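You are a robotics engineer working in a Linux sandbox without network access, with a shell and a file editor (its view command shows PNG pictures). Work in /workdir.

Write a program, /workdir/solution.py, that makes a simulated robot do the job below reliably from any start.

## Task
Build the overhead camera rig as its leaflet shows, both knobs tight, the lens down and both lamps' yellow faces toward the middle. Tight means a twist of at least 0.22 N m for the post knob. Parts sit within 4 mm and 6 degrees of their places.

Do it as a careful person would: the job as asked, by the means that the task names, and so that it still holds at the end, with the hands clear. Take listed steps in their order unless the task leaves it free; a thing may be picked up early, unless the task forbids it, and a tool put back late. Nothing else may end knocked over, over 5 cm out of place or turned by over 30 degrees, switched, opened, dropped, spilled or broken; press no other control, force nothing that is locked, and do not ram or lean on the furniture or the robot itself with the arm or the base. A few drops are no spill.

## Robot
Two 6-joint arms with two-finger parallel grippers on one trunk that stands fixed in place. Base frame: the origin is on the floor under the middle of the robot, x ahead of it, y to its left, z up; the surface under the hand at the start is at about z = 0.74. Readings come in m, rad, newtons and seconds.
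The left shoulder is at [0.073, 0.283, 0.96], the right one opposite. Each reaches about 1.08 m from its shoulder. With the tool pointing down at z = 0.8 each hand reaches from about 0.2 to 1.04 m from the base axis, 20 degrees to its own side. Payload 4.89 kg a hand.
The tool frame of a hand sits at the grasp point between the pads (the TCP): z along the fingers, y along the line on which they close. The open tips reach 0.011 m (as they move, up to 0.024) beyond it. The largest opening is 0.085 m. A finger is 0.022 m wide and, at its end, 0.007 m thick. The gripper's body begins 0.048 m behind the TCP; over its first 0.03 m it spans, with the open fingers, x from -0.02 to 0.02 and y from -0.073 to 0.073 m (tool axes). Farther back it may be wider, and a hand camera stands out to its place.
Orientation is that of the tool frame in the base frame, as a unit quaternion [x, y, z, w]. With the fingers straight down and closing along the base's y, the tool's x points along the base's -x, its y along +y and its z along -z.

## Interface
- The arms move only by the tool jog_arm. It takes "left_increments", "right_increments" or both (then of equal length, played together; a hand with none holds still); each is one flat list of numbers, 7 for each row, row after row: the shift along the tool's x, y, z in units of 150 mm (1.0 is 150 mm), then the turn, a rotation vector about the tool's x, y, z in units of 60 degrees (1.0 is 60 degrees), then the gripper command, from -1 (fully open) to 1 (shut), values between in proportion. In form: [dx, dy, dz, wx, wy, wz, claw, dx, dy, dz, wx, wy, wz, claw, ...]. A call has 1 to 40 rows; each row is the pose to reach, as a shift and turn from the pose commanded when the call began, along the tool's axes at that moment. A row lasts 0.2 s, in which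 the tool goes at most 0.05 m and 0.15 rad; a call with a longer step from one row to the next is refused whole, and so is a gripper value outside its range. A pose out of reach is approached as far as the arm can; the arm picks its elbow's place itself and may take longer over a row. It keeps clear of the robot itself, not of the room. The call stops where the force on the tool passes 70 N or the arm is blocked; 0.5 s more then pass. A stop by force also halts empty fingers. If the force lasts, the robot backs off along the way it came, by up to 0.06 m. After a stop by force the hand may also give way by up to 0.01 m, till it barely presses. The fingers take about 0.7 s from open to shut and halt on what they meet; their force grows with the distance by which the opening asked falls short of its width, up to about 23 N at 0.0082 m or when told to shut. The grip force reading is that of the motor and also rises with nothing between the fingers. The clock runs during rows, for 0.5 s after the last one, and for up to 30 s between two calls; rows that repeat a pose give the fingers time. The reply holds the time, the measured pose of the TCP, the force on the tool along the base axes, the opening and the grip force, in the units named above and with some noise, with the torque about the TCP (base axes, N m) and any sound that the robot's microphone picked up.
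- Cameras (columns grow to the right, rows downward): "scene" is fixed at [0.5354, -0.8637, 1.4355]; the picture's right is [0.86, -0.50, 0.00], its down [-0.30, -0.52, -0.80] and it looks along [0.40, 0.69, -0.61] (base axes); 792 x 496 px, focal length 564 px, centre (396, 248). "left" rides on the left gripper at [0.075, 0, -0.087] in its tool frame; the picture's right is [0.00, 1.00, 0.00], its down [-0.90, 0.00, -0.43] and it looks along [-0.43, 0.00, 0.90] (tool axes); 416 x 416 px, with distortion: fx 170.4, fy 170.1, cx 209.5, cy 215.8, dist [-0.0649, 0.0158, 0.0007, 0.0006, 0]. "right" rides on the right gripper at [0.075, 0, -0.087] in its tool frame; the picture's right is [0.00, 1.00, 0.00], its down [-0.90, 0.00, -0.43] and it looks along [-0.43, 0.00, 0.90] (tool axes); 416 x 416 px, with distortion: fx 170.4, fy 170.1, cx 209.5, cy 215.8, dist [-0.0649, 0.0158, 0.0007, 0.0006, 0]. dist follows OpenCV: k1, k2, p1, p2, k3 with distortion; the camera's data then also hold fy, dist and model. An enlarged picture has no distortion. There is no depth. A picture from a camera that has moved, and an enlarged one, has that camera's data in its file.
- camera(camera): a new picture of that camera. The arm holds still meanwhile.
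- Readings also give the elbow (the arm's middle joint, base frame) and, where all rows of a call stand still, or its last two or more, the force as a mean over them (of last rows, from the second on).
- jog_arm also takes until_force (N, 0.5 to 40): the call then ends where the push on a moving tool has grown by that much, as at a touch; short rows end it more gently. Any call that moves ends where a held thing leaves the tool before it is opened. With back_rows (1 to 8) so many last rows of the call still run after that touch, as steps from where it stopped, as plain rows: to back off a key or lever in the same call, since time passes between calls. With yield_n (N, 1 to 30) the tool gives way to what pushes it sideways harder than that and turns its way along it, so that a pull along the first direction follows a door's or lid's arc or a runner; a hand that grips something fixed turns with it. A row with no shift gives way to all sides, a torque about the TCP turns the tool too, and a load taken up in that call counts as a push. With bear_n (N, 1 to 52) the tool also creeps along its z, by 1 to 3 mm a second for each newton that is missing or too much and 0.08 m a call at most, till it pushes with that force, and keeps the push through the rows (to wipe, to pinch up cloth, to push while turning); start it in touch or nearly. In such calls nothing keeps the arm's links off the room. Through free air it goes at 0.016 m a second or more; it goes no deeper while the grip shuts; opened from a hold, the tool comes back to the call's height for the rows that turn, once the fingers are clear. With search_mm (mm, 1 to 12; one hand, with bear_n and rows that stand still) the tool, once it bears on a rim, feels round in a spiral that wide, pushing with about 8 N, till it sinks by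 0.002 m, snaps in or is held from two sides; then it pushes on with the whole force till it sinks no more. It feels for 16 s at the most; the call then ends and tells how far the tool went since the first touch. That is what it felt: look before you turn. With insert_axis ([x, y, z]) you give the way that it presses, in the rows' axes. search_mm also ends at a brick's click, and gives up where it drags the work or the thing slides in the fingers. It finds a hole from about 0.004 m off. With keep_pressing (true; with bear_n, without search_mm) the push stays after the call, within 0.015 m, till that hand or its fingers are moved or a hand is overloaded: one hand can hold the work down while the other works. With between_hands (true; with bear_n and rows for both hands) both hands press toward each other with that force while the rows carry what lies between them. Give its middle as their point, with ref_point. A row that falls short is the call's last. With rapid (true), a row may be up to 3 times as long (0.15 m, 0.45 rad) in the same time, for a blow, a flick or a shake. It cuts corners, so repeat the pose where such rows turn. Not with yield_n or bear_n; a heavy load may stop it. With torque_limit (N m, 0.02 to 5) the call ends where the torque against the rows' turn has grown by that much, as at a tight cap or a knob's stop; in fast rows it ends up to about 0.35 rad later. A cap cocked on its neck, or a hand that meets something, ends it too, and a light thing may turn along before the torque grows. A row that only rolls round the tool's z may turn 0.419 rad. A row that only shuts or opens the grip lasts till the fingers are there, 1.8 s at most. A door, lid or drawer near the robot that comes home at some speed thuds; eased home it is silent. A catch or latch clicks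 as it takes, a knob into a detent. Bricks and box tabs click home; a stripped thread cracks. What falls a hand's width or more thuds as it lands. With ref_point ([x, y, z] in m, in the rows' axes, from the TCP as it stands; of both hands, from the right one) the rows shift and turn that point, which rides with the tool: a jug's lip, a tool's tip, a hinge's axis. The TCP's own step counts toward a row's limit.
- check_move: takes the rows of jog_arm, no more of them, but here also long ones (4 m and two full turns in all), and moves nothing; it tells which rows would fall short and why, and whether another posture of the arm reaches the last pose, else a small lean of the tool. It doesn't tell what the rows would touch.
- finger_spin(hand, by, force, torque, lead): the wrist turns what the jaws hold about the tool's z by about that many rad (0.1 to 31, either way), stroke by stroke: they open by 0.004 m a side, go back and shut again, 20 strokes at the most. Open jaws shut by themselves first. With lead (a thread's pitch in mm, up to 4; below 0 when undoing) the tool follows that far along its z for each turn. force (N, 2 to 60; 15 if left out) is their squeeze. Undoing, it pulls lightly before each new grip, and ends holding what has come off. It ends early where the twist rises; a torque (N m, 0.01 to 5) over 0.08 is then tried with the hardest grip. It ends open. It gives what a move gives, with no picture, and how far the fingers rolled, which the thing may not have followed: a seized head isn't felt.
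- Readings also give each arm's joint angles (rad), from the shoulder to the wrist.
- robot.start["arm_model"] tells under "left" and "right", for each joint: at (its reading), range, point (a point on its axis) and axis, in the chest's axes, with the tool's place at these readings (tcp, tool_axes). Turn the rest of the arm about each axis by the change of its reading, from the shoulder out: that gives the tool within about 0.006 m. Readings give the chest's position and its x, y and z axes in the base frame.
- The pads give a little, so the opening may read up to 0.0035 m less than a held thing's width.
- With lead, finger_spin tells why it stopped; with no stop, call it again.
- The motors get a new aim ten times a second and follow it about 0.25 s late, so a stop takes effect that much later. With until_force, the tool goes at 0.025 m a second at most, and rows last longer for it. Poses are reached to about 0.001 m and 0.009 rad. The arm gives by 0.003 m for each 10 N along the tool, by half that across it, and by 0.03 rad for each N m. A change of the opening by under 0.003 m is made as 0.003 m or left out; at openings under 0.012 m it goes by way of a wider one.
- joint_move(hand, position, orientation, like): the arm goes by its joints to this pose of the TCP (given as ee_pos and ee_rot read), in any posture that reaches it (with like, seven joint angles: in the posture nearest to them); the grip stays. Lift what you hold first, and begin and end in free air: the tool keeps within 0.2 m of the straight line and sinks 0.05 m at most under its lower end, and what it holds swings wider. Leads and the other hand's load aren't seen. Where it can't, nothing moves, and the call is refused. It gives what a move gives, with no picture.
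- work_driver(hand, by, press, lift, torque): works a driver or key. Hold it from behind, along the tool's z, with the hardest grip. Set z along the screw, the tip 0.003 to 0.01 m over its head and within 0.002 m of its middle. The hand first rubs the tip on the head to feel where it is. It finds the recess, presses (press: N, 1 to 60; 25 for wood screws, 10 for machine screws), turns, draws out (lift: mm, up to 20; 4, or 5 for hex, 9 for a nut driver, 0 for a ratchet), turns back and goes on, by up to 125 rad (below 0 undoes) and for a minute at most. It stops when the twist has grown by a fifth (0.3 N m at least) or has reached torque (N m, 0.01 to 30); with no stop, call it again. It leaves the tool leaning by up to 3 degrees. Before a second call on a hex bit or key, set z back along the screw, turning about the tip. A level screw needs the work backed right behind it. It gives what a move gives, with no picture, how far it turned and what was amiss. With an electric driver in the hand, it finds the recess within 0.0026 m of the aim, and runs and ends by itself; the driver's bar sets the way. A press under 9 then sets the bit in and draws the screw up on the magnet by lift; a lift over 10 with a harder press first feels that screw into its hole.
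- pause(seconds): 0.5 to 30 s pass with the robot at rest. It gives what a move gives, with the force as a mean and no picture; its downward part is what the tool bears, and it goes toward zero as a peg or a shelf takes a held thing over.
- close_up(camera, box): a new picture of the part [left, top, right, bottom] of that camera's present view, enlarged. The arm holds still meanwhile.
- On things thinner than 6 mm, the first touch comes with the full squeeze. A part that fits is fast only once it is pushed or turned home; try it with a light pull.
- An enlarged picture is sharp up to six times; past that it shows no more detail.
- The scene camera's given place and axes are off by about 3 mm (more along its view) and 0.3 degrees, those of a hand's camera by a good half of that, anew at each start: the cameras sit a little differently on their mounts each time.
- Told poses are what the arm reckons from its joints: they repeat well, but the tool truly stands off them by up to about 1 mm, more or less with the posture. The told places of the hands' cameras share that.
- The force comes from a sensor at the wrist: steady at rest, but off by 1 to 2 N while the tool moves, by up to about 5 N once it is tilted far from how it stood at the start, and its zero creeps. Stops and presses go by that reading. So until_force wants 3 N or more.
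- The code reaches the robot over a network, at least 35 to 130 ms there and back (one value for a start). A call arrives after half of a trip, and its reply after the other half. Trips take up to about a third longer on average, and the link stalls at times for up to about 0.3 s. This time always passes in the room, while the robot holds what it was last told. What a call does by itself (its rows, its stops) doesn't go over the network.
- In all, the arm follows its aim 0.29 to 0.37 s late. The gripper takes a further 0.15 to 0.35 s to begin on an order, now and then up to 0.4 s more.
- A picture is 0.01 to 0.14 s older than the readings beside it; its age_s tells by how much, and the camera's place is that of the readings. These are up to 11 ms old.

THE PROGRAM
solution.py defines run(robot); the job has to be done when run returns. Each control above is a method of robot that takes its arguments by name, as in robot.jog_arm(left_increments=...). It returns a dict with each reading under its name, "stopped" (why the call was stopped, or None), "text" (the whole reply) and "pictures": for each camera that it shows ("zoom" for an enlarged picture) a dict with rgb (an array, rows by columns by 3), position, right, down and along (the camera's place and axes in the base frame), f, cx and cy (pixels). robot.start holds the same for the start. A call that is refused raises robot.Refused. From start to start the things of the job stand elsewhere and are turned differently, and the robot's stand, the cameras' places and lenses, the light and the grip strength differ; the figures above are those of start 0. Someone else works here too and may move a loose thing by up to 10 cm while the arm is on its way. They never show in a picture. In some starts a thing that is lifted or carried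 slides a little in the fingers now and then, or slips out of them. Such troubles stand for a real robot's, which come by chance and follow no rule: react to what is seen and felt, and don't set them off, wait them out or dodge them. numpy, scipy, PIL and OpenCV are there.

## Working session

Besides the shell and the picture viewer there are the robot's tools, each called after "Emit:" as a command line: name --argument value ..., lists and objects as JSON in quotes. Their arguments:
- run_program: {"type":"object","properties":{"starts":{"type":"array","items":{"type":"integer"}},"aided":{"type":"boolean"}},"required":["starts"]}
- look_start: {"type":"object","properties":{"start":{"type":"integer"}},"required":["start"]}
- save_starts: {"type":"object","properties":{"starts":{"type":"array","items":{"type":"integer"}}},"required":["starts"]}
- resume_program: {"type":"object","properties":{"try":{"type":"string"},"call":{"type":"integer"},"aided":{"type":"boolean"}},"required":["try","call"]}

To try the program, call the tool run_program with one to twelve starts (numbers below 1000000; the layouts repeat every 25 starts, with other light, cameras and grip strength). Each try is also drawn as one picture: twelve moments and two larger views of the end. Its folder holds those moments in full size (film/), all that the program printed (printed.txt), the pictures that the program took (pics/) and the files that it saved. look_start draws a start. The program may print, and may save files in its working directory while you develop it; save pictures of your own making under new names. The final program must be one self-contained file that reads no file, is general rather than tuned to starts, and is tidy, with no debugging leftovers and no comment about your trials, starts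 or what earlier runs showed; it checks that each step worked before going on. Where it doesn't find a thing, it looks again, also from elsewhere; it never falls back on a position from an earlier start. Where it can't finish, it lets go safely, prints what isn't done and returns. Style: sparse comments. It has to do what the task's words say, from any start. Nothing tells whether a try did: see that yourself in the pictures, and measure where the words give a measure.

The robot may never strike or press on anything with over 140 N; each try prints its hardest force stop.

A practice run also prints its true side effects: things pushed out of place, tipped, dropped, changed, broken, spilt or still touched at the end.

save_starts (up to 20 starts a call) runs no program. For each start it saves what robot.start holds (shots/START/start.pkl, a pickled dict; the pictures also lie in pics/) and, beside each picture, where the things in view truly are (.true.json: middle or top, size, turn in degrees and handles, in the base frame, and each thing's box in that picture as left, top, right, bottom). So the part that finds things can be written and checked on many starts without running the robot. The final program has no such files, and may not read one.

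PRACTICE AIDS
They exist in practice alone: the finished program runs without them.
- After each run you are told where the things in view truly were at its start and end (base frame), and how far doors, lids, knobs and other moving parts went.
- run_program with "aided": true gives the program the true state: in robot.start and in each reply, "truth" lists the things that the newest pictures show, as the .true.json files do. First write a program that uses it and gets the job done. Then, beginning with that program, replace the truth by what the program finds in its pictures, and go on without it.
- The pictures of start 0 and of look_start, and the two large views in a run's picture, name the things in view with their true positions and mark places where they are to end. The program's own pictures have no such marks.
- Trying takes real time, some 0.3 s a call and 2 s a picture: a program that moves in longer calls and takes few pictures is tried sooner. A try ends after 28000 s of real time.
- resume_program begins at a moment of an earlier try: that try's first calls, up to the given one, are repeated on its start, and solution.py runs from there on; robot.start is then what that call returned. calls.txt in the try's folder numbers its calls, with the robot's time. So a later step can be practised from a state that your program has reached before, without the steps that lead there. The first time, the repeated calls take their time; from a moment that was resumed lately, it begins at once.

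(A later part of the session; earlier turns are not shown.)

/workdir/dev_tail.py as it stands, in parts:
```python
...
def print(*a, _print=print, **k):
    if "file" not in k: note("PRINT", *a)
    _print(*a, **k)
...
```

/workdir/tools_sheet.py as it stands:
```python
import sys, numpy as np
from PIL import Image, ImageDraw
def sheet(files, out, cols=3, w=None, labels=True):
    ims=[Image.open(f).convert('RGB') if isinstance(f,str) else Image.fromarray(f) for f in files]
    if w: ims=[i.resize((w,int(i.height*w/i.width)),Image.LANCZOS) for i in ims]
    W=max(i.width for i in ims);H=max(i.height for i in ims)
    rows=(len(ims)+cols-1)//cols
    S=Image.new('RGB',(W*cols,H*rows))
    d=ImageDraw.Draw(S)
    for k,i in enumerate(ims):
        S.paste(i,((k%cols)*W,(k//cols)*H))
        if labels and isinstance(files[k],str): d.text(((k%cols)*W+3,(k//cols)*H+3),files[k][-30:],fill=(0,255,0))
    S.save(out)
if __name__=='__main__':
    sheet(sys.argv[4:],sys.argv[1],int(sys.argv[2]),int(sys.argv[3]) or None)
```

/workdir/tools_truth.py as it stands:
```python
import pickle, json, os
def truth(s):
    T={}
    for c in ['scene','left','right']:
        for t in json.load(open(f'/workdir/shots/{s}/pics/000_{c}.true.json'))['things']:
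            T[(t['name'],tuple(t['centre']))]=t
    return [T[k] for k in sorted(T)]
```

```bash
cd /workdir && cat src/60_layout.py src/35_kinematics.py; cat tools_log.sh tools_resume.py tools_fits.py
```

```text
# ---------------------------------------------------------------- the leaflet, and where things are to go

LIFT = 0.03
HOVER = 0.014


@dataclass(eq=False)
class Seat:
    kind: Kind
    on: "Seat"
    T: np.ndarray
    part: Part = None
    studs: tuple = ()

    def nominal(self, base):
        return base if self.on is None else self.on.nominal(base) @ self.T

    @property
    def rise(self):
        return self.kind.depth * MM + HOVER


def leaflet():
    """The seats in the order of the steps. On the base, x points to the right and y to the back."""
    def seat(name, on, x, y, z, yaw=0):
        seats.append(Seat(KINDS[name], on, flat(x * MM, y * MM, z * MM, yaw * DEG)))
        return seats[-1]

    seats = []
    base = seat("base", None, 0, 0, 0)
    seat("dish", base, 0, 20, 12)
    lamps = [seat("lamp", base, side * 105, -35, 12, -side * 90) for side in (-1, 1)]
    for lamp in lamps:
        seat("hood", lamp, 0, 0, 52)
    posts = [seat("post", base, side * 150, 20, 12) for side in (-1, 1)]
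    bar = seat("bar", base, 0, 20, 182)
    bar.studs = posts
    for post in posts:
        seat("knob", post, 0, 0, 180)
    seat("camera", seat("cradle", bar, 0, 0, 10), 0, 0, -14)
    seat("windscreen", seat("microphone", bar, 100, 0, 10), 0, 0, 28)
    return seats


SOCKETS = np.array([[-150, 20, 28], [150, 20, 28]]) * MM
SIDES = (1, -1)


def shoulder_distance(points):
    return np.min([norm((points - shoulder(side))[..., :2]) for side in SIDES], axis=0)


def is_upright(tools):
    return tools[..., 2, 2] < -0.999


class Layout:
    """What stands where, and plans that follow from that."""

    def __init__(self):
        self.table = Table()
        self.parts = []
        self.seats = leaflet()

    @property
    def base(self):
        return self.seats[0].part

    @property
    def rig(self):
        return [seat.part for seat in self.seats if seat.part]

    @property
    def loose(self):
        return [part for part in self.parts if part not in self.rig]

    @property
    def missing(self):
        return [kind for kind in KINDS.values() for _ in range(kind.count - sum(p.kind is kind for p in self.parts))]

    def besides(self, part):
        return [other for other in self.parts if other is not part]

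    def forget(self, part):
        self.parts = self.besides(part)

    def move(self, part, T):
        """Gives a part a new pose, and with it all that is mounted on it."""
        for seat in self.seats:
            if seat.part and seat.on and seat.on.part is part:
                self.move(seat.part, T @ inverse(part.T) @ seat.part.T)
        part.T = T

    def at_step(self, seat, base, part):
        """The rig and the other loose parts as they will stand when it is this seat's turn."""
        earlier = self.seats[:self.seats.index(seat)]
        gone = [kind for kind in KINDS.values() if all(s in earlier for s in self.seats if s.kind is kind)]
        rig = [Part(s.kind, s.nominal(base)) for s in earlier]
        return rig, [other for other in self.loose if other is not part and other.kind not in gone]

    def takes(self, part, T, parts, allowed=None):
        return {side: access(side, part.kind, T, LIFT, self.table, parts,
                             allowed=None if allowed is None else np.isfinite(allowed[side].costs)) for side in SIDES}

    def puts(self, seat, base, rig, loose):
        supports = [part for part in rig if part.kind is seat.on.kind]
        allowed = is_upright(grips_of(seat.kind).poses) if seat.kind.name == "knob" else None
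        return {side: access(side, seat.kind, seat.nominal(base), seat.rise, self.table, rig + loose, supports, allowed)
                for side in SIDES}

    @staticmethod
    def carry(kind, takes, puts):
        return min((best_carry(side, kind, takes[side], puts[side]) for side in SIDES), key=lambda carry: carry.cost)

    def direct(self, part, seat, base):
        rig, loose = self.at_step(seat, base, part)
        puts = self.puts(seat, base, rig, loose)
        return self.carry(part.kind, self.takes(part, part.T, rig + loose, puts), puts)

    def order_twins(self):
        """Of two like seats, the one farther from the parts comes first, so that the other is not in the way."""
        def rank(seat):
            places = [part.middle for part in self.parts if part.kind is seat.kind]
            return list(KINDS).index(seat.kind.name), -norm(seat.nominal(self.base.T)[:3, 3] - np.mean(places, axis=0))
        self.seats = sorted(self.seats, key=rank)

    def pairing(self, kind):
        """The open seats of a kind, each with the loose part that suits it best and the direct carry."""
        seats = [seat for seat in self.seats if seat.kind is kind and not seat.part]
        parts = [part for part in self.loose if part.kind is kind]
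        carries = {(seat, part): self.direct(part, seat, self.base.T) for seat in seats for part in parts}
        order = min(itertools.permutations(parts), key=lambda order: sum(min(carries[pair].cost, 4) for pair in zip(seats, order)))
        return [(seat, part, carries[seat, part]) for seat, part in zip(seats, order)]

    def shut_in(self, part, seat):
        """Whether the rig will keep the hands from a part when its turn comes."""
        takes = self.takes(part, part.T, sum(self.at_step(seat, self.base.T, part), []))
        return min((take.costs + grips_of(part.kind).costs).min() for take in takes.values()) > 1.5

    def free_places(self, part, goal, parts, rest):
        """Poses on the table with room round them, the handiest first."""
        kind = part.kind
        spots = np.array(list(itertools.product(np.arange(0.63, 1.0, 0.015), np.arange(-0.62, 0.5, 0.02))))
        turns = kind.turns if abs(rot(rest)[2, 2]) > 0.9 else 1
        yaws = [0.0] if turns > 4 else np.arange(0, 2 * np.pi / turns, np.pi / 6)
        turned = twist(np.outer(yaws, [0, 0, 0, 0, 0, 1])) @ kind.resting(rest)
        places = shifted(np.tile(turned, (len(spots), 1, 1)), np.repeat(np.c_[spots, np.full(len(spots), TABLE)], len(yaws), 0))
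        balls = kind.shape.balls[::1 + len(kind.shape.balls) // 50]
        centres = apply(places, np.vstack([balls[:, :3], kind.shape.corners[:4]]))
        radii = np.r_[balls[:, 3], np.zeros(4)]
        middles = apply(places, kind.middle[None])[:, 0]
        keep = self.table.covers(centres, 8 * MM).all(1) & (shoulder_distance(middles) < 0.9)
        places, centres, middles = places[keep], centres[keep], middles[keep]
        room = np.minimum(gap_to_parts(centres, radii, parts), self.table.clutter(centres).min(1) - 0.02)
        costs = 25 * np.maximum(0.05 - room, 0) + 0.7 * norm(middles - part.middle) + 0.7 * norm(middles - goal[:3, 3])
        costs += 5 * np.maximum(0.67 - middles[:, 0], 0) + 5 * np.maximum(shoulder_distance(middles) - 0.8, 0)
        costs[room < 0.014] = np.inf
        while len(costs) and np.isfinite(costs.min()):
            k = costs.argmin()
            yield costs[k], places[k]
            alike = np.sum(places[:, :3, :3] * places[k, :3, :3], axis=(1, 2)) > 2.9
            costs[(norm(middles - middles[k]) < 0.05) & alike] = np.inf
            costs += 0.15 * alike + 0.15 * (norm(middles - middles[k]) < 0.05)

    def staging(self, part, seat, base, keep_out=()):
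        """The cheapest way to set a part down where it is not in the way and can later go to its seat."""
        rig, loose = self.at_step(seat, base, part)
        now = self.besides(part)
        takes, puts = self.takes(part, part.T, now), self.puts(seat, base, rig, loose)
        best = np.inf, None, None
        places = self.free_places(part, seat.nominal(base), [*now, *keep_out, *rig[:1]], part.kind.rests[0])
        for tried, (cost, place) in enumerate(itertools.islice(places, 60)):
            if best[0] < 1 + 0.15 * tried:
                break
            first = self.carry(part.kind, takes, self.takes(part, place, now, takes))
            if cost + first.cost < best[0]:
                cost += first.cost + self.carry(part.kind, self.takes(part, place, rig + loose, puts), puts).cost
                best = min(best, (cost, first, place), key=lambda option: option[0])
        return best

    def base_way(self):
        """Poses through which to slide the base so that its knobs come within reach, and what lies in that way."""
        start = pulled = self.base.T
        along = start[:3, 0] * -np.sign(start[0, 0])
        while shoulder_distance(apply(pulled, SOCKETS)).max() > 0.985 and abs(along[0]) > 0.5:
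            pulled = shifted(pulled, 0.02 * along)
        yaws = [turn + tilt * DEG for turn in (np.pi / 2, -np.pi / 2) for tilt in (-6, 0, 6)
                if abs(wrap(turn - yaw_of(start))) < 2.1]
        goals = np.array([start] + [flat(x, y, start[2, 3], yaw) for x in np.arange(0.74, 0.88, 0.01)
                                    for y in np.arange(-0.16, 0.13, 0.01) for yaw in yaws])
        knobs = apply(goals, SOCKETS)
        goals = goals[(shoulder_distance(knobs).max(1) < 0.857) & (shoulder_distance(knobs.mean(1)) < 0.88)]
        outline = np.c_[rectangle(170, 70, 6) * MM]
        options = []
        for goal in goals:
            way = np.concatenate([between(start, pulled, np.linspace(0, 1, 4)), between(pulled, goal, np.linspace(0, 1, 9))])
            corners = apply(way, outline)
            if self.table.covers(corners, 5 * MM).all() and self.table.clutter(corners).min() > 0.012:
                travel = norm(corners[-1] - corners[0]).max()
                gaps = [self.gap_to_way(part, way) for part in self.loose] if travel > MM else []
                blockers = [part for part, gap in zip(self.loose, gaps) if gap < 0.014]
                tight = sum(30 * (0.03 - gap) for gap in gaps if 0.014 <= gap < 0.03)
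                options.append((len(blockers) + 4 * travel + tight, pulled, goal, way, blockers))
        if not options:
            raise Trouble("the base cannot be brought within reach")
        return min(options, key=lambda option: option[0])[1:]

    def gap_to_way(self, part, way):
        balls = part.kind.shape.balls
        local = np.abs(apply(inverse(way), apply(part.T, balls[:, :3]))[..., :2])
        gaps = (norm(np.maximum(local - [0.17, 0.07], 0)) - balls[:, 3]).min(1)
        return min(gaps[-1] - (6 * MM if part.kind.name == "bar" else 0), gaps.min() + 6 * MM)

    def socket_grips(self, side, socket, way):
        """Tool poses along the way, and what each grip costs up to each of its poses."""
        grips = make_grips(self.base.kind.shape, [Pinch(SOCKETS[socket] / MM, axis, 30.8, (9, 5)) for axis in (X, Y)])
        tools = way[:, None] @ grips.poses
        costs, openings = (values.reshape(tools.shape[:2]) for values in tool_access(
            side, tools.reshape(-1, 4, 4), np.tile(grips.widths, len(way)), 0.0, self.table, self.besides(self.base)))
        roll = solve_joints(side, tools)[0][..., 5]
        costs[1:][np.abs(np.diff(roll, axis=0)) > 1] = np.inf
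        return tools, np.maximum.accumulate(costs + grips.costs, axis=0), openings

    def drag(self, goal, hands):
        """For the longest stretch toward the goal that one hold allows: each side's tool poses and openings."""
        way = between(self.base.T, goal, np.linspace(0, 1, 7))
        grips = {key: self.socket_grips(*key, way) for key in itertools.product(SIDES, (0, 1))}
        teams = [((1, 0), (-1, 1)), ((1, 1), (-1, 0))] if hands == 2 else [(key,) for key in grips]
        for last in range(len(way) - 1, 0, -1):
            options = []
            for team in teams:
                for choice in itertools.product(*[np.argsort(grips[key][1][last])[:8] for key in team]):
                    cost = sum(grips[key][1][last, k] for key, k in zip(team, choice))
                    options.append((cost, {key[0]: (grips[key][0][:last + 1, k], grips[key][2][:last + 1, k])
                                           for key, k in zip(team, choice)}))
            for cost, holds in sorted(options, key=lambda option: option[0]):
                if not np.isfinite(cost):
                    break
                bodies = [arm_balls(side, solve_joints(side, np.concatenate([tools, backed(tools)]))[0], hand_balls(60))
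                          for side, (tools, _) in holds.items()]
                if hands == 1 or gap_to_balls(*bodies[0], *bodies[1]).min() > 0.03:
                    return way[:last + 1], holds
        raise Trouble("the base cannot be taken by its sockets")


# ---------------------------------------------------------------- the arm's build
# Joints: heading, shoulder, elbow, then the tool's pitch, sideways lean and roll.

UPPER, FORE, OFFSET, WRIST, TOOL = 0.425, 0.392, 0.134, 0.1, 0.242
LONGEST = 0.804
OPEN = 0.085
DOWN = np.diag([-1.0, 1.0, -1.0])


def shoulder(side):
    return np.array([0.06, side * 0.42, 0.96])


def heading_axes(heading):
    c, s = np.cos(heading), np.sin(heading)
    return np.stack([c, s, 0 * c], axis=-1), np.stack([-s, c, 0 * c], axis=-1)


def solve_joints(side, T):
    """Joints for tool poses, and by how much each pose lies within comfortable reach (below zero: not at all)."""
    x, z = T[..., :3, 0], T[..., :3, 2]
    wrist = T[..., :3, 3] - TOOL * z - shoulder(side)
    out = np.sqrt(np.maximum(wrist[..., 0] ** 2 + wrist[..., 1] ** 2 - OFFSET ** 2, 1e-6))
    heading = np.arctan2(wrist[..., 1], wrist[..., 0]) + side * np.arctan2(OFFSET, out)
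    ahead, left = heading_axes(heading)
    lean = np.arcsin(np.clip(np.sum(z * left, axis=-1), -1, 1))
    pitch = np.arctan2(np.sum(z * ahead, axis=-1), -z[..., 2])
    back = -np.cos(pitch)[..., None] * ahead - np.sin(pitch)[..., None] * Z
    roll = np.arctan2(np.sum(x * np.cross(z, back), axis=-1), np.sum(x * back, axis=-1))
    far, high = out - WRIST * np.cos(pitch), wrist[..., 2] - WRIST * np.sin(pitch)
    span = np.hypot(far, high)
    elbow = np.arccos(np.clip((span ** 2 - UPPER ** 2 - FORE ** 2) / (2 * UPPER * FORE), -1, 1))
    lift = np.arctan2(far, high) - np.arctan2(FORE * np.sin(elbow), UPPER + FORE * np.cos(elbow))
    spare = np.min([LONGEST - span, span - 0.25, far - 0.1, 0.2 * (168 * DEG - np.abs(roll)),
                    0.2 * (65 * DEG - np.abs(lean)), 0.2 * (pitch + 70 * DEG), 0.2 * (100 * DEG - pitch)], axis=0)
    return np.stack([heading, lift, elbow, pitch, lean, roll], axis=-1), spare


def forward(side, q):
    """Tool poses, and balls that cover the links behind the gripper."""
    ahead, left = heading_axes(q[..., 0])
    _, lift, elbow, pitch, lean, roll = np.moveaxis(q[..., None], -2, 0)
    first = shoulder(side) + UPPER * (np.sin(lift) * ahead + np.cos(lift) * Z)
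    second = first + FORE * (np.sin(lift + elbow) * ahead + np.cos(lift + elbow) * Z)
    link = np.cos(pitch) * ahead + np.sin(pitch) * Z
    z = np.cos(lean) * (np.sin(pitch) * ahead - np.cos(pitch) * Z) + np.sin(lean) * left
    x = -np.cos(roll) * link - np.sin(roll) * np.cross(z, link)
    third = second - side * OFFSET * left
    wrist = third + WRIST * link
    T = np.zeros(q.shape[:-1] + (4, 4))
    T[..., :3, :] = np.stack([x, np.cross(z, x), z, wrist + TOOL * z], axis=-1)
    T[..., 3, 3] = 1
    centres = [first + (second - first) * t for t in (0, 0.3, 0.5, 0.7, 0.85)]
    centres += [second + side * left * d for d in (0.025, -0.025, -0.08)]
    centres += [third + link * d for d in (-0.025, 0.03)] + [wrist + z * d for d in (-0.025, 0.02, 0.06)]
    return T, np.stack(centres, axis=-2)


LINK_RADII = np.array([0.075, 0.055, 0.05, 0.05, 0.05] + [0.052] * 8)


def tip(width):
    """How far the fingertips stand beyond the TCP."""
    return np.sqrt(0.0575 ** 2 - (0.037 - (0.0853 - width) / 2) ** 2) - 0.033


@lru_cache
def hand_balls(width_mm):
    half, end = width_mm / 2, tip(width_mm * MM) / MM
    balls = []
    for k in (-1, 1):
        balls += [(x, k * (half + 3.5), end - 3.5, 3.5) for x in (-7.5, 0, 7.5)]
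        balls += [(x, k * (half + 7), end - back, 7) for x in (-5, 5) for back in (12, 22, 32)]
        balls += [(x, k * (half + 19), end - 49, 14) for x in (-5, 5)]
        balls += [(0, k * (half * 0.7 + 26), -55, 20), (0, k * 50, -82, 24), (0, k * 20, -68, 20)]
    balls += [(0, 0, -68, 20), (0, 0, -95, 38), (0, 0, -125, 41), (0, 0, -155, 43)]
    balls += [(82, 0, -102, 23), (58, 0, -118, 20), (-42, 0, -100, 20), (-42, 0, -117, 20)]
    return np.array(balls) * MM


@lru_cache
def hand_shape(width_mm):
    half, end = width_mm / 2, tip(width_mm * MM) / MM
    shape = Shape().box(22, 24, -75, -47, edges=False).lathe([(34, -62), (39, -75), (39, -125)], n=16)
    for k in (-1, 1):
        shape.box(11.3, 7.3, end - 38, end + 0.5, 0, k * (half + 7), edges=False)
        shape.prism(rectangle(19, 18, end - 37, 0, k * (half + 16)), rectangle(20, 35, -75, 0, k * 40), edges=False)
    return shape


def pad_edges(width_mm):
    shape, end = Shape(), tip(width_mm * MM) / MM
    for k in (-1, 1):
        face, back, root = k * width_mm / 2, k * (width_mm / 2 + 6.6), end - 37.3
        shape.line([[11, face, end - 4], [11, face, root], [-11, face, root], [-11, face, end - 4]], False, 0.6)
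        shape.line([[11, back, end - 4], [11, back, root], [11, face, root]], False, 0.6)
        shape.line([[7, face, end], [-7, face, end]], False, 0.6)
    return shape
#!/bin/bash
# tools_log.sh RUNDIR [grep pattern] -> compact log
sed -e 's/np.float64(\([^)]*\))/\1/g; s/array(//g; s/\([0-9]\)\. /\1 /g; s/\([0-9]\)\.\]/\1]/g; s/-0 /0 /g; s/  */ /g; s/\[ /[/g; s/ \]/]/g' $1/log.txt | grep -E "${2:-.}" | cut -c1-${3:-200}
"""python tools_resume.py RUNDIR CALL [extra.py] -> solution.py that restores the state saved at or before CALL and goes on (extra.py may define resumed(job))"""
import sys,pickle,zlib,base64,subprocess
D=pickle.load(open(sys.argv[1]+'/fits.pkl','rb'))
call=int(sys.argv[2]); key=max(k for k in D['states'] if k<=call)
print('states',sorted(D['states']),'using',key)
blob=base64.b64encode(zlib.compress(pickle.dumps(D['states'][key]))).decode()
open('/tmp/resume_tail.py','w').write(f'''
import zlib, base64
STATE = pickle.loads(zlib.decompress(base64.b64decode("{blob}")))
CALLS[0] = {call}
_init = Job.__init__
def _restore(self, robot):
    first = dict(robot.start); pictures = {{}}
    for h in HANDS:
        r = robot.camera(camera=h); CALLS[0] += 1; pictures[h] = r["pictures"][h]
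    r = robot.pause(seconds=0.5); CALLS[0] += 1
    robot.start.update(r); robot.start["pictures"] = pictures
    _init(self, robot)
    L = self.layout; cells = L.table.cells; L.table.__dict__.update(STATE["table"]); L.table.cells = cells; L.table.gaps = L.table.gaps.astype(float)
    L.parts = [Part(KINDS[n], T, s, a) for n, T, s, a in STATE["parts"]]; seats = []
    for n, T, k in STATE["seats"]:
        seat = next(s for s in L.seats if s.kind.name == n and norm(s.nominal(np.eye(4))[:3, 3] - T[:3, 3]) < .02); seats.append(seat)
        seat.part = None if k is None else L.parts[k]
    L.seats = seats
    for k, (mount, told, wood, claw) in STATE["arms"].items():
        a = self.arms[k]; a.mount, a.told_mount, a.wood, a.claw = mount, told, wood, claw
Job.__init__ = _restore
_survey = Job.survey
SKIP = [not {int('survey' in sys.argv)}]
def _first_survey(self, *a):
    if SKIP[0] and not self.layout.missing:
        SKIP[0] = False
        if "resumed" in globals(): resumed(self)
        return
    SKIP[0] = False
    return _survey(self, *a)
Job.survey = _first_survey
'''+''.join(open(a).read() for a in sys.argv[3:] if a.endswith('.py')))
subprocess.run(['./build.sh','/tmp/resume_tail.py'])
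"""python tools_fits.py RUNDIR out.png [calls...]  -> sheet of logged fits (call = its last picture; suffix r = raw, p = prior)"""
import sys
from dev_common import *
def load_run(folder):
    D=pickle.load(open(folder+'/fits.pkl','rb'))
    class Lazy(dict):
        def __missing__(self,n):
            d=D['views'][n]; v=View.__new__(View); v.__dict__.update(d); v.rgb=cv2.imdecode(d['rgb'],1); v.cache={}
            v.blinds=[(hand_shape(round(v.width)),v.tool)]; self[n]=v; return v
    D['view']=Lazy()
    for e in D['fits']:
        e['shape']=KINDS[e['kind']].shape; e['bodies']=[(KINDS[n].shape,U) for n,U in e['others'] if n]
    return D
def load_layout(state):
    L=Layout(); cells=L.table.cells; L.table.__dict__.update(state['table']); L.table.cells=cells; L.table.gaps=L.table.gaps.astype(float)
    L.parts=[Part(KINDS[n],T,s,a) for n,T,s,a in state['parts']]; seats=[]
    for n,T,k in state['seats']:
        seat=next(s for s in L.seats if s.kind.name==n and norm(s.nominal(np.eye(4))[:3,3]-T[:3,3])<.01); seats.append(seat)
        seat.part=None if k is None else L.parts[k]
    L.seats=seats
    return L
def show(v,e,size=620,raw=False,T=None):
    scale=size/v.size[0]
    im=cv2.resize((255*(v.rgb/255.)**0.7).astype(np.uint8),None,fx=scale,fy=scale,interpolation=cv2.INTER_CUBIC)
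    if not raw:
        T=e['fit'] if T is None else T
        P,t=visible_edges(e['shape'],T,v,e['bodies'])
        if len(P):
            uv,n=project_edges(v,T,P,t);o,w=match_edges(v,uv,n,1.0)
            for (a,b),ww in zip((uv+.5)*scale-.5,w): cv2.circle(im,(int(round(a*8)),int(round(b*8))),6,(0,255,0) if ww>.4 else (255,0,255),-1,cv2.LINE_AA,3)
    label=f"{v.number} {e['why']} {e['kind']} {e['score']:.2f}" if e else str(v.number)
    cv2.putText(im,label,(4,16),0,.5,(255,255,255),3);cv2.putText(im,label,(4,16),0,.5,(0,0,0),1)
    return im
def grid(ims,cols,out):
    h=max(i.shape[0] for i in ims);w=max(i.shape[1] for i in ims)
    S=np.zeros((h*(-(-len(ims)//cols)),w*cols,3),np.uint8)
    for k,i in enumerate(ims): S[k//cols*h:k//cols*h+i.shape[0],k%cols*w:k%cols*w+i.shape[1]]=i
    cv2.imwrite(out,S[...,::-1])
if __name__=='__main__':
    import os
    if os.path.exists(sys.argv[2]): os.remove(sys.argv[2])
    items=[]; runs={}
    for a in sys.argv[3:]:
        folder=sys.argv[1]
        if ':' in a: s,a=a.split(':'); folder+='_start'+s
        D=runs[folder]=runs.get(folder) or load_run(folder)
        c=int(''.join(ch for ch in a if ch.isdigit()))
        es=[e for e in D['fits'] if c-2<=e['call']<=c]
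        if not es: print('none',a); continue
        last=max(e['call'] for e in es); e=max((e for e in es if e['call']==last),key=lambda e:e['score'])
        items+=[(D['view'][n],e,'r' in a,e['prior'] if 'p' in a else None) for n in (e['views'][-1:] if 'o' in a else e['views'])]
    size=520 if len(items)<=6 else 400
    grid([show(v,e,size,raw,T) for v,e,raw,T in items],min(len(items),3 if len(items)<=6 else 4),sys.argv[2])
```

```bash
cd /workdir && ./tools_log.sh runs/012_start5 . 170 | awk -F'[][]' '$2>=660' | head -70; cat runs/012_start5/printed.txt | head -20; cat dev_common.py
```

```text
[660] load 0.91 0.91 [-0.3 -0.1 0.1 3.7 -1.7 -0.6] [-0.4 -0.1 0.3 4 -0.3 -0.7] 0.0177 [-1.1 -0.2 -0.5]
[662] load 0.88 0.89 [-0.4 0 0.1 3.9 -3.4 -0.6] [-0.5 0 0.3 4.3 -2.6 -0.6] 0.0177 [-0.9 1.2 -0.7]
[666] probe [0 0] [0 0 22.6 -1.5 -3.1 1.7] -> 0.8 stopped in row 22 (right hand): the force on the tool changed by as much as was asked; the commanded pose now lies on th
[673] fixed microphone 0.66 512 [0.3 0.3 0.8 -5.4 0.9 17] [0 0 0.1]
[673] VERIFY microphone 0.66 0.9 0.3
[673] MOUNT windscreen 0.13 -1 lean [20, 20] t 1352.4
[679] fixed microphone 0.59 455 [0.1 -0.1 -0.2 -0.4 1.3 -10.1] [0.1 0 0.1]
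[683] loose windscreen [0.51] [0.8 1.1 0.5 0 0 0]
[685] last 0.54 149
[689] grip right 0.0299 0.036 [0.7 -0.7 0.1 -0.6 4.6 0.9]
[693] load SLID 0.12 0.32 [-0.7 -0.1 -0.6 0 -0.2 0] [1.7 -0.3 -3.8 0.5 -344.3 -0.1] 0.0299 [-0.7 1.1 -0.5]
[697] load SLID 0.4 0.5 [0.1 0.2 0.2 0 -0.3 0.1] [-13.5 0.1 28.8 -3 224.9 0] 0.0299 [-0.3 0.9 0.2]
[701] load 0.44 0.46 [-0.1 0 -0.1 0 -0.4 -0.1] [1.4 0 -1.3 0.1 -26.1 -0.2] 0.0299 [-1.1 0.6 -0.8]
[705] load 0.45 0.48 [-0.3 -0.1 -0.2 0.3 -1.9 0] [1 -0.1 -1.2 0.7 -27.8 0] 0.0299 [0 0.9 0.5]
[710] probe [0 0] [-0.2 0.6 38.5 -2.1 -2.5 3.5] -> 18.3 stopped in row 21 (right hand): the force on the tool changed by as much as was asked; the commanded pose now lies
[711] push 1.4 None
[711] PRINT Trouble: the windscreen did not meet its seat
[715] load SLID 0.03 0.36 [0.1 -0.2 0.1 1.1 0.4 0.3] [-13.3 0.1 0.9 3.8 73.4 -1.8] 0.0297 [-1.4 1.2 -0.7]
[719] load 0.33 0.35 [0.1 -0.3 0.1 2.2 0.7 0.5] [6.3 -0.2 1 3.3 -149.6 1.1] 0.0297 [-1.6 0.1 0]
[723] load 0.32 0.33 [-0.1 -0.1 -0.1 1.4 -0.7 -0.2] [1.8 -0.1 0 2.6 -41.9 -0.2] 0.0297 [-0.9 0.2 0.4]
[724] set down -0.006 [-2.2 1.2 0]
[731] loose windscreen [0.03] [-2.5 0.9 2.6 0 0 0]
[731] aside failed the windscreen is not where it was
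[777] gone windscreen 0.1
[777] found [('windscreen', 0.61, [820.8, -282.8, 760]), [0., -0., 1]))]
[777] MOUNT windscreen 0.03 -1 lean [10, 10] t 1463.8
[783] fixed microphone 0.66 469 [-0.3 -0.1 -0.4 0.2 4.5 13.3] [0.1 0 0.1]
[787] loose windscreen [0.51] [1.1 1.5 0.1 0 0 0]
[789] last 0.59 146
[793] grip right 0.0299 0.036 [0.2 0.5 -0.5 -0.4 0.3 -4]
[797] load SLID 0.17 0.31 [-0.3 0.1 -0.3 0 0.1 0] [-18.3 -0.3 38.5 1.2 76.2 1.4] 0.0299 [-0.9 0.5 -1.3]
[801] load 0.33 0.33 [-0.4 -0.1 -0.2 0.3 -3.5 0.3] [0.9 -0.2 -0.5 0.4 -25.9 1] 0.0299 [-0.6 0.8 0.3]
[805] load 0.32 0.34 [0.2 0.4 0.1 -3.3 1.1 -0.7] [1.7 0.3 -0.1 -5.8 -25.9 -0.7] 0.0299 [-1.5 0.9 0.3]
[808] probe [0 0] [0 0.4 39.4 4.2 -3.5 2.7] -> -5.8 None
[808] PRINT Trouble: the windscreen did not meet its seat
[812] load SLID 0.32 0.5 [-0.1 -0.3 0 1.5 -1.4 1] [21.8 -0.2 -6.3 1.1 -353.4 0.7] 0.0299 [-1.3 0.3 0.2]
[816] load 0.42 0.44 [0.2 -0.6 0 3.4 1.4 0.9] [-0.6 -0.5 -0.3 4.9 23.8 1.3] 0.0299 [-1.2 1 0.2]
[820] load 0.4 0.41 [0.1 -0.1 0 0.6 0.6 0.2] [-0.6 -0.1 -0.4 0.8 20 0.3] 0.0299 [-0.6 0 -0.2]
[821] set down -0.0056 [-1.2 -0.3 0.5]
[828] loose windscreen [0.03] [-5.2 6.4 -0.9 0 0 0]
[828] aside failed the windscreen is not where it was
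[874] MOUNT windscreen 0.04 -1 lean [10, 10] t 1581.8
[880] fixed microphone 0.67 495 [-0.4 -0.1 -0.1 -2.5 8 10.3] [0.1 0 0.1]
[884] loose windscreen [0.03] [-3.6 9 0.5 0 0 0]
[884] PRINT Trouble: the windscreen is not where it was
[930] found [('windscreen', 0.63, [829 , -271.7, 759.6]), [0., -0., 1]))]
[930] MOUNT windscreen 0.04 -1 lean [10, 10] t 1637.0
[936] fixed microphone 0.64 518 [-0.8 -0.1 0.7 -2.8 4.8 3.3] [0.1 0 0.1]
[940] loose windscreen [0.57] [0.9 1.4 0.7 0 0 0]
[942] last 0.6 151
[946] grip right 0.0297 0.036 [-0.4 0.3 -0.4 -4.7 -1.8 4.5]
[950] load SLID 0.14 0.28 [-0.2 0 -0.2 0 0.3 0] [-9.5 -0.4 28.7 2 -356.7 0.3] 0.0297 [-0.7 0.9 -0.8]
[952] load SLID 0.34 0.57 [-0.6 -1 -0.2 6.3 -4.9 1.6] [0.3 -1.1 -5.3 10.7 21 2.9] 0.0292 [-1.9 0 0.5]
[954] load 0.54 0.57 [0.3 -0.2 0.1 0.8 1.7 0.3] [0.8 -0.2 0.2 1 -13 0.2] 0.0292 [-0.5 -0.2 0.3]
[956] load 0.58 0.57 [0.3 0 0 -0.2 1.7 0.1] [1.8 0 -0.1 -0.5 -34.4 -0.3] 0.0292 [-0.5 0.9 0.5]
[958] probe [0 0] [-0.4 -0.1 38.9 0.5 -2.1 -1.5] -> 17.3 stopped in row 22 (right hand): the force on the tool changed by as much as was asked; the commanded pose now lie
[959] push 13.3 stopped in row 18 (right hand): the force on the tool changed by as much as was asked; the commanded pose now lies on the row's line, as far along as the 
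[961] load SLID 0.19 0.59 [-0.3 -0.7 0 3.9 -1.7 0.9] [-4.4 0.2 5.2 -0.9 -15.6 -0.6] 0.0297 [-0.9 0.3 -1]
[963] probe [0.5 2.1] [-2.2 -0.2 38.8 -1 -1.2 -2.5] -> 7.5 stopped in row 30 (right hand): the force on the tool changed by as much as was asked; the commanded pose now l
[964] push 7.4 stopped in row 13 (right hand): the force on the tool changed by as much as was asked; the commanded pose now lies on the row's line, as far along as the t
[966] load 0.59 0.58 [0 0 0.1 0.6 0.4 0.1] [-0.5 0 0.6 0.5 8.3 0.4] 0.0297 [-1.5 1.1 -0.5]
[969] probe [-0.5 -2.1] [2 0.7 38.8 -0.4 -1.1 4.6] -> 6.8 stopped in row 30 (right hand): the force on the tool changed by as much as was asked; the commanded pose now li
[970] push 6.7 stopped in row 13 (right hand): the force on the tool changed by as much as was asked; the commanded pose now lies on the row's line, as far along as the t
[972] load 0.57 0.55 [0.2 -0.3 0.1 2.3 1.4 0.8] [-0.6 -0.3 0.2 2.9 17.3 1.1] 0.0297 [0.1 0.1 -0.8]
[975] probe [-1.6 1.5] [-0.3 -2 39.3 1.5 -1.9 4.5] -> 7.2 stopped in row 29 (right hand): the force on the tool changed by as much as was asked; the commanded pose now li
[976] push 7.1 stopped in row 13 (right hand): the force on the tool changed by as much as was asked; the commanded pose now lies on the row's line, as far along as the t
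[978] load 0.59 0.56 [0 -0.2 0.1 1 0.4 0.3] [-1 -0.1 0.4 1.4 18.3 0.6] 0.0297 [-0.7 0.4 -0.4]
[980] probe [1.6 -1.5] [0.7 1.8 39.3 4.4 -3.6 -4.2] -> 7.1 stopped in row 30 (right hand): the force on the tool changed by as much as was asked; the commanded pose now l
[981] push 7.0 stopped in row 13 (right hand): the force on the tool changed by as much as was asked; the commanded pose now lies on the row's line, as far along as the t
[983] load 0.58 0.57 [0.1 -0.2 0.1 1.7 0.7 0.6] [-0.3 -0.2 0.4 2.6 5.8 1] 0.0297 [-0.8 0.7 -0.1]
Trouble: the windscreen did not meet its seat
Trouble: the windscreen did not meet its seat
Trouble: the windscreen is not where it was
Trouble: the windscreen did not meet its seat
Trouble: the windscreen did not meet its seat
Not done: windscreen
import pickle, numpy as np, glob, sys
np.set_printoptions(precision=2,suppress=True,linewidth=200)
from tools_sheet import sheet
from tools_truth import truth
for _f in sorted(glob.glob('/workdir/src/*.py')): exec(compile(open(_f).read(),_f,'exec'))
NAMES={'rig base':'base','cross bar':'bar','video lamp':'lamp','diffuser hood':'hood','square post':'post','camera cradle':'cradle','pocket camera':'camera','microphone':'microphone','microphone windscreen':'windscreen','prop dish':'dish','post knob':'knob'}
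def draw(view,bodies,scale=2,im=None):
    if im is None: im=cv2.resize((255*(view.rgb/255.)**0.7).astype(np.uint8),None,fx=scale,fy=scale,interpolation=cv2.INTER_CUBIC)
    for k,(shape,T) in enumerate(bodies):
        P,t=visible_edges(shape,T,view,bodies[:k]+bodies[k+1:])
        if len(P)==0: continue
        uv,n=project_edges(view,T,P,t);o,w=match_edges(view,uv,n,1.0)
        for (u,v),ww in zip((uv+.5)*scale-.5,w): cv2.circle(im,(int(round(u*8)),int(round(v*8))),6,(0,255,0) if ww>.4 else (255,0,255),-1,cv2.LINE_AA,3)
    return im
def load_survey(s,folder=None):
    L=pickle.load(open(folder or f'/workdir/runs/006_start{s}/log.pkl','rb'))
    V=[]
    for h in HANDS:
        p=[p for p in L if p['tag']=='fingers' and p['cam']==h][0];v=View(p,h);T=p['T'][h]
        f=fit_edges(pad_edges(85.3),T,[v],T,[.006]*3+[0]*3,[.004]*3+[.001]*3)
        mount=inverse(f.T)@v.told
        W=[View(p,h,p['T'][h]@mount,[(hand_shape(85),p['T'][h])]) for p in L if p['tag']=='survey' and p['cam']==h]
        w=wood_tone(W)
        for v in W: v.wood=w
        V+=W
    return V
def load_scene(s):
    parts,td=pickle.load(open(f'/workdir/scenes/scene{s}.pkl','rb'));table=Table();table.__dict__.update(td)
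    return table,[Part(KINDS[n],T) for n,T in parts]
def note(*a): print(*a)
def step(frame, A, B): return untwist(inverse(frame) @ A @ inverse(B) @ frame) * 1000
```

```bash
cd /workdir && python3 tools_fits.py runs/012_start5 /tmp/a.png 679o 683o 685 693r 952 954r && ls runs/012_start5 && ls runs/002_start0/pics
```

```text
calls.txt
film
film.png
fits.pkl
log.txt
pics
printed.txt
solution.py
000_left.json
000_left.png
000_right.json
000_right.png
000_scene.json
000_scene.png
001_zoom.json
001_zoom.png
002_zoom.json
002_zoom.png
003_zoom.json
003_zoom.png
004_zoom.json
004_zoom.png
005_zoom.json
005_zoom.png
006_zoom.json
006_zoom.png
007_zoom.json
007_zoom.png
008_zoom.json
008_zoom.png
009_zoom.json
009_zoom.png
```

View /tmp/a.png

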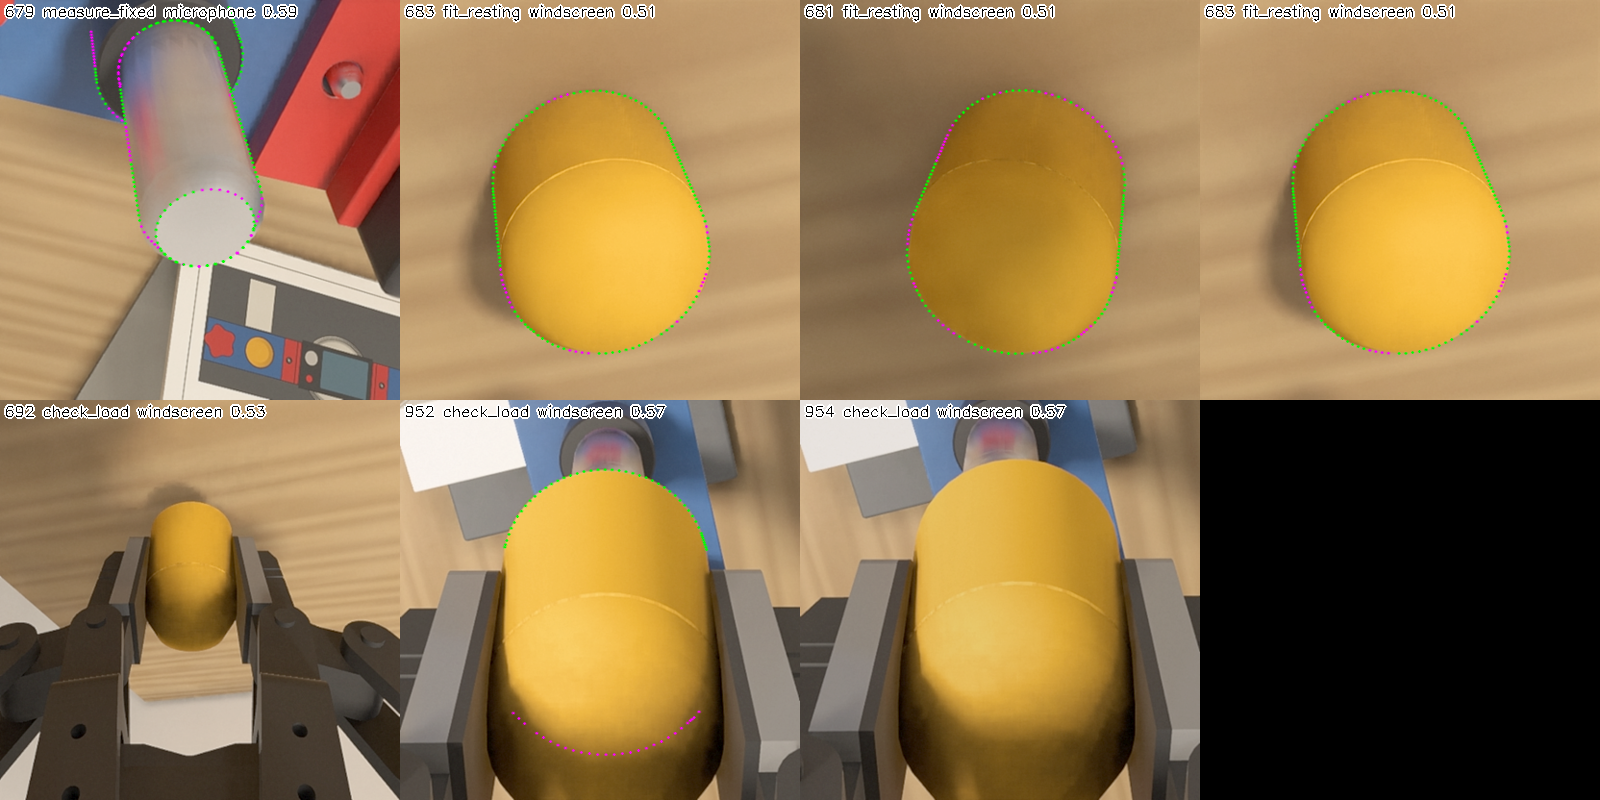

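```bash
cd /workdir && python3 - <<'E'
import json,glob
f=sorted(glob.glob('shots/0/pics/*scene*true.json'))[0]
d=json.load(open(f))
d=d if isinstance(d,list) else d.get('things',d)
for t in d:
    print({k:v for k,v in t.items() if k not in('box',)})
E
./tools_log.sh runs/012_start5 . 150 | awk -F'[][]' '$2>=983' | tail -22
```

```text
{'name': 'rig base', 'centre': [0.876, -0.072, 0.76], 'size': [0.34, 0.14, 0.04], 'yaw': -85.0, 'tilt': 0, 'foot_top_z': [0.74, 0.78]}
{'name': 'prop dish', 'centre': [1.042, -0.393, 0.756], 'size': [0.088, 0.088, 0.031], 'yaw': 117.0, 'tilt': 0, 'foot_top_z': [0.74, 0.771]}
{'name': 'cross bar', 'centre': [0.734, -0.086, 0.754], 'size': [0.336, 0.05, 0.028], 'yaw': -91.0, 'tilt': 0, 'foot_top_z': [0.74, 0.768]}
{'name': 'square post', 'centre': [0.822, 0.334, 0.75], 'size': [0.02, 0.02, 0.192], 'yaw': -91.0, 'tilt': 90, 'foot_top_z': [0.74, 0.76]}
{'name': 'camera cradle', 'centre': [0.806, -0.387, 0.75], 'size': [0.14, 0.05, 0.02], 'yaw': -137.0, 'tilt': 0, 'foot_top_z': [0.74, 0.76]}
{'name': 'pocket camera', 'centre': [0.671, -0.353, 0.766], 'size': [0.094, 0.056, 0.052], 'yaw': -86.0, 'tilt': 0, 'foot_top_z': [0.74, 0.792]}
{'name': 'diffuser hood', 'centre': [0.778, 0.182, 0.756], 'size': [0.058, 0.034, 0.033], 'yaw': -72.0, 'tilt': 0, 'foot_top_z': [0.74, 0.773]}
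{'name': 'microphone', 'centre': [0.662, -0.257, 0.773], 'size': [0.026, 0.025, 0.066], 'yaw': 29.0, 'tilt': 0, 'foot_top_z': [0.74, 0.806]}
{'name': 'video lamp', 'centre': [0.666, 0.125, 0.781], 'size': [0.05, 0.026, 0.082], 'yaw': 129.0, 'tilt': 0, 'foot_top_z': [0.74, 0.822]}
{'name': 'microphone windscreen', 'centre': [0.851, -0.515, 0.761], 'size': [0.036, 0.036, 0.042], 'yaw': -100.0, 'tilt': 0, 'foot_top_z': [0.74, 0.782]}
{'name': 'diffuser hood', 'centre': [0.666, 0.022, 0.756], 'size': [0.058, 0.034, 0.033], 'yaw': -81.0, 'tilt': 0, 'foot_top_z': [0.74, 0.773]}
{'name': 'square post', 'centre': [0.76, 0.268, 0.75], 'size': [0.02, 0.02, 0.192], 'yaw': -78.0, 'tilt': 90, 'foot_top_z': [0.74, 0.76]}
{'name': 'video lamp', 'centre': [0.773, 0.418, 0.781], 'size': [0.05, 0.026, 0.082], 'yaw': -16.0, 'tilt': 0, 'foot_top_z': [0.74, 0.822]}
{'name': 'post knob', 'centre': [1.044, -0.184, 0.75], 'size': [0.038, 0.037, 0.021], 'yaw': -145.0, 'tilt': 0, 'foot_top_z': [0.74, 0.761]}
{'name': 'post knob', 'centre': [1.08, -0.495, 0.75], 'size': [0.038, 0.037, 0.021], 'yaw': 119.0, 'tilt': 0, 'foot_top_z': [0.74, 0.761]}
{'name': 'chili relish pot', 'centre': [0.677, 0.51, 0.758], 'size': [0.057, 0.057, 0.037], 'yaw': -90.0, 'tilt': 0, 'foot_top_z': [0.74, 0.777]}
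[1052] load SLID 0.24 0.38 [-1.3 0.3 -0.6 -2.2 -9.8 -1.2] [2.5 0.5 -7.6 -4.7 -22.8 -2] 0.0292 [-1.2 0.5 0.2]
[1056] load 0.39 0.4 [0.1 0.2 0 -0.8 0.5 -0.2] [1.1 0.1 0 -1.2 -23.5 -0.4] 0.0292 [-1.3 0.3 0.3]
[1060] load 0.4 0.41 [0 0.3 0 -1.6 -0.4 -0.5] [1 0.3 0 -2.3 -27.1 -0.8] 0.0292 [-1.3 0.9 0]
[1061] set down -0.0056 [-1 0.8 -0.1]
[1068] loose windscreen [0.0] [0 0 0 0 0 0]
[1068] aside failed the windscreen is not where it was
[1114] gone windscreen 0.0
[1114] found [('windscreen', 0.65, [740.7, -235.2, 756.8]), [-1., 0., 0]))]
[1114] MOUNT windscreen 0.97 -1 lean [33, 60] t 1972.6
[1120] fixed microphone 0.52 213 [-0.8 -0.6 0.4 -0.4 2 -6] [0.2 0.1 0.1]
[1124] loose windscreen [0.63, 0.19] [0.3 1.6 -0.4 0 0 15.9]
[1126] last 0.57 125
[1130] grip right 0.0297 0.036 [0.1 0.6 -0.4 2.7 1.7 -4.2]
[1134] load SLID 0.24 0.35 [0.3 -0.3 0.2 0 -0.9 0.2] [-3.3 0 4 0.2 -125.4 -0.2] 0.0297 [-0.9 1 -0.5]
[1138] load 0.34 0.4 [-0.4 -0.1 -0.3 -0.3 0.3 0.5] [-2.1 -0.1 3.5 -0.4 14.1 1] 0.0297 [-1.1 0.6 0.1]
[1142] load SLID 0.33 0.51 [-0.4 -0.1 -0.4 -0.5 -0.5 0.8] [-7.9 -0.2 16.1 -1.4 59.2 4.3] 0.0297 [-1.4 0.7 0.2]
[1144] load 0.55 0.55 [0.3 0.1 0.1 -1.1 1 0.6] [0.3 0.1 0 -1.7 4.5 0.9] 0.0297 [-0.7 1.7 -1.2]
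[1146] load 0.54 0.55 [0 0.1 -0.1 -1.3 0.9 1] [0 0.1 -0.3 -1.9 7.1 1.6] 0.0297 [-1.1 1.7 0]
[1148] probe [0 0] [0.2 -0.2 39.6 3.9 3.5 -0.5] -> -5.6 None
[1148] PRINT Trouble: the windscreen did not meet its seat
[1148] PRINT Not done: windscreen
[1148] cpu 57.6306
```

```bash
cd /workdir && python3 - <<'E'
import cv2,numpy as np
ims=[cv2.imread(f'runs/002_start0/pics/00{k}_zoom.png') for k in range(1,10)]
print([i.shape for i in ims])
s=[cv2.resize(i,(520,int(520*i.shape[0]/i.shape[1]))) for i in ims]
h=max(i.shape[0] for i in s)
S=np.zeros((3*h,3*520,3),np.uint8)
for k,i in enumerate(s): S[k//3*h:k//3*h+i.shape[0],k%3*520:k%3*520+520]=i
cv2.imwrite('/tmp/a.png',S)
E
```

```text
[(496, 792, 3), (496, 792, 3), (496, 792, 3), (496, 792, 3), (496, 792, 3), (496, 792, 3), (496, 792, 3), (496, 792, 3), (496, 792, 3)]
```

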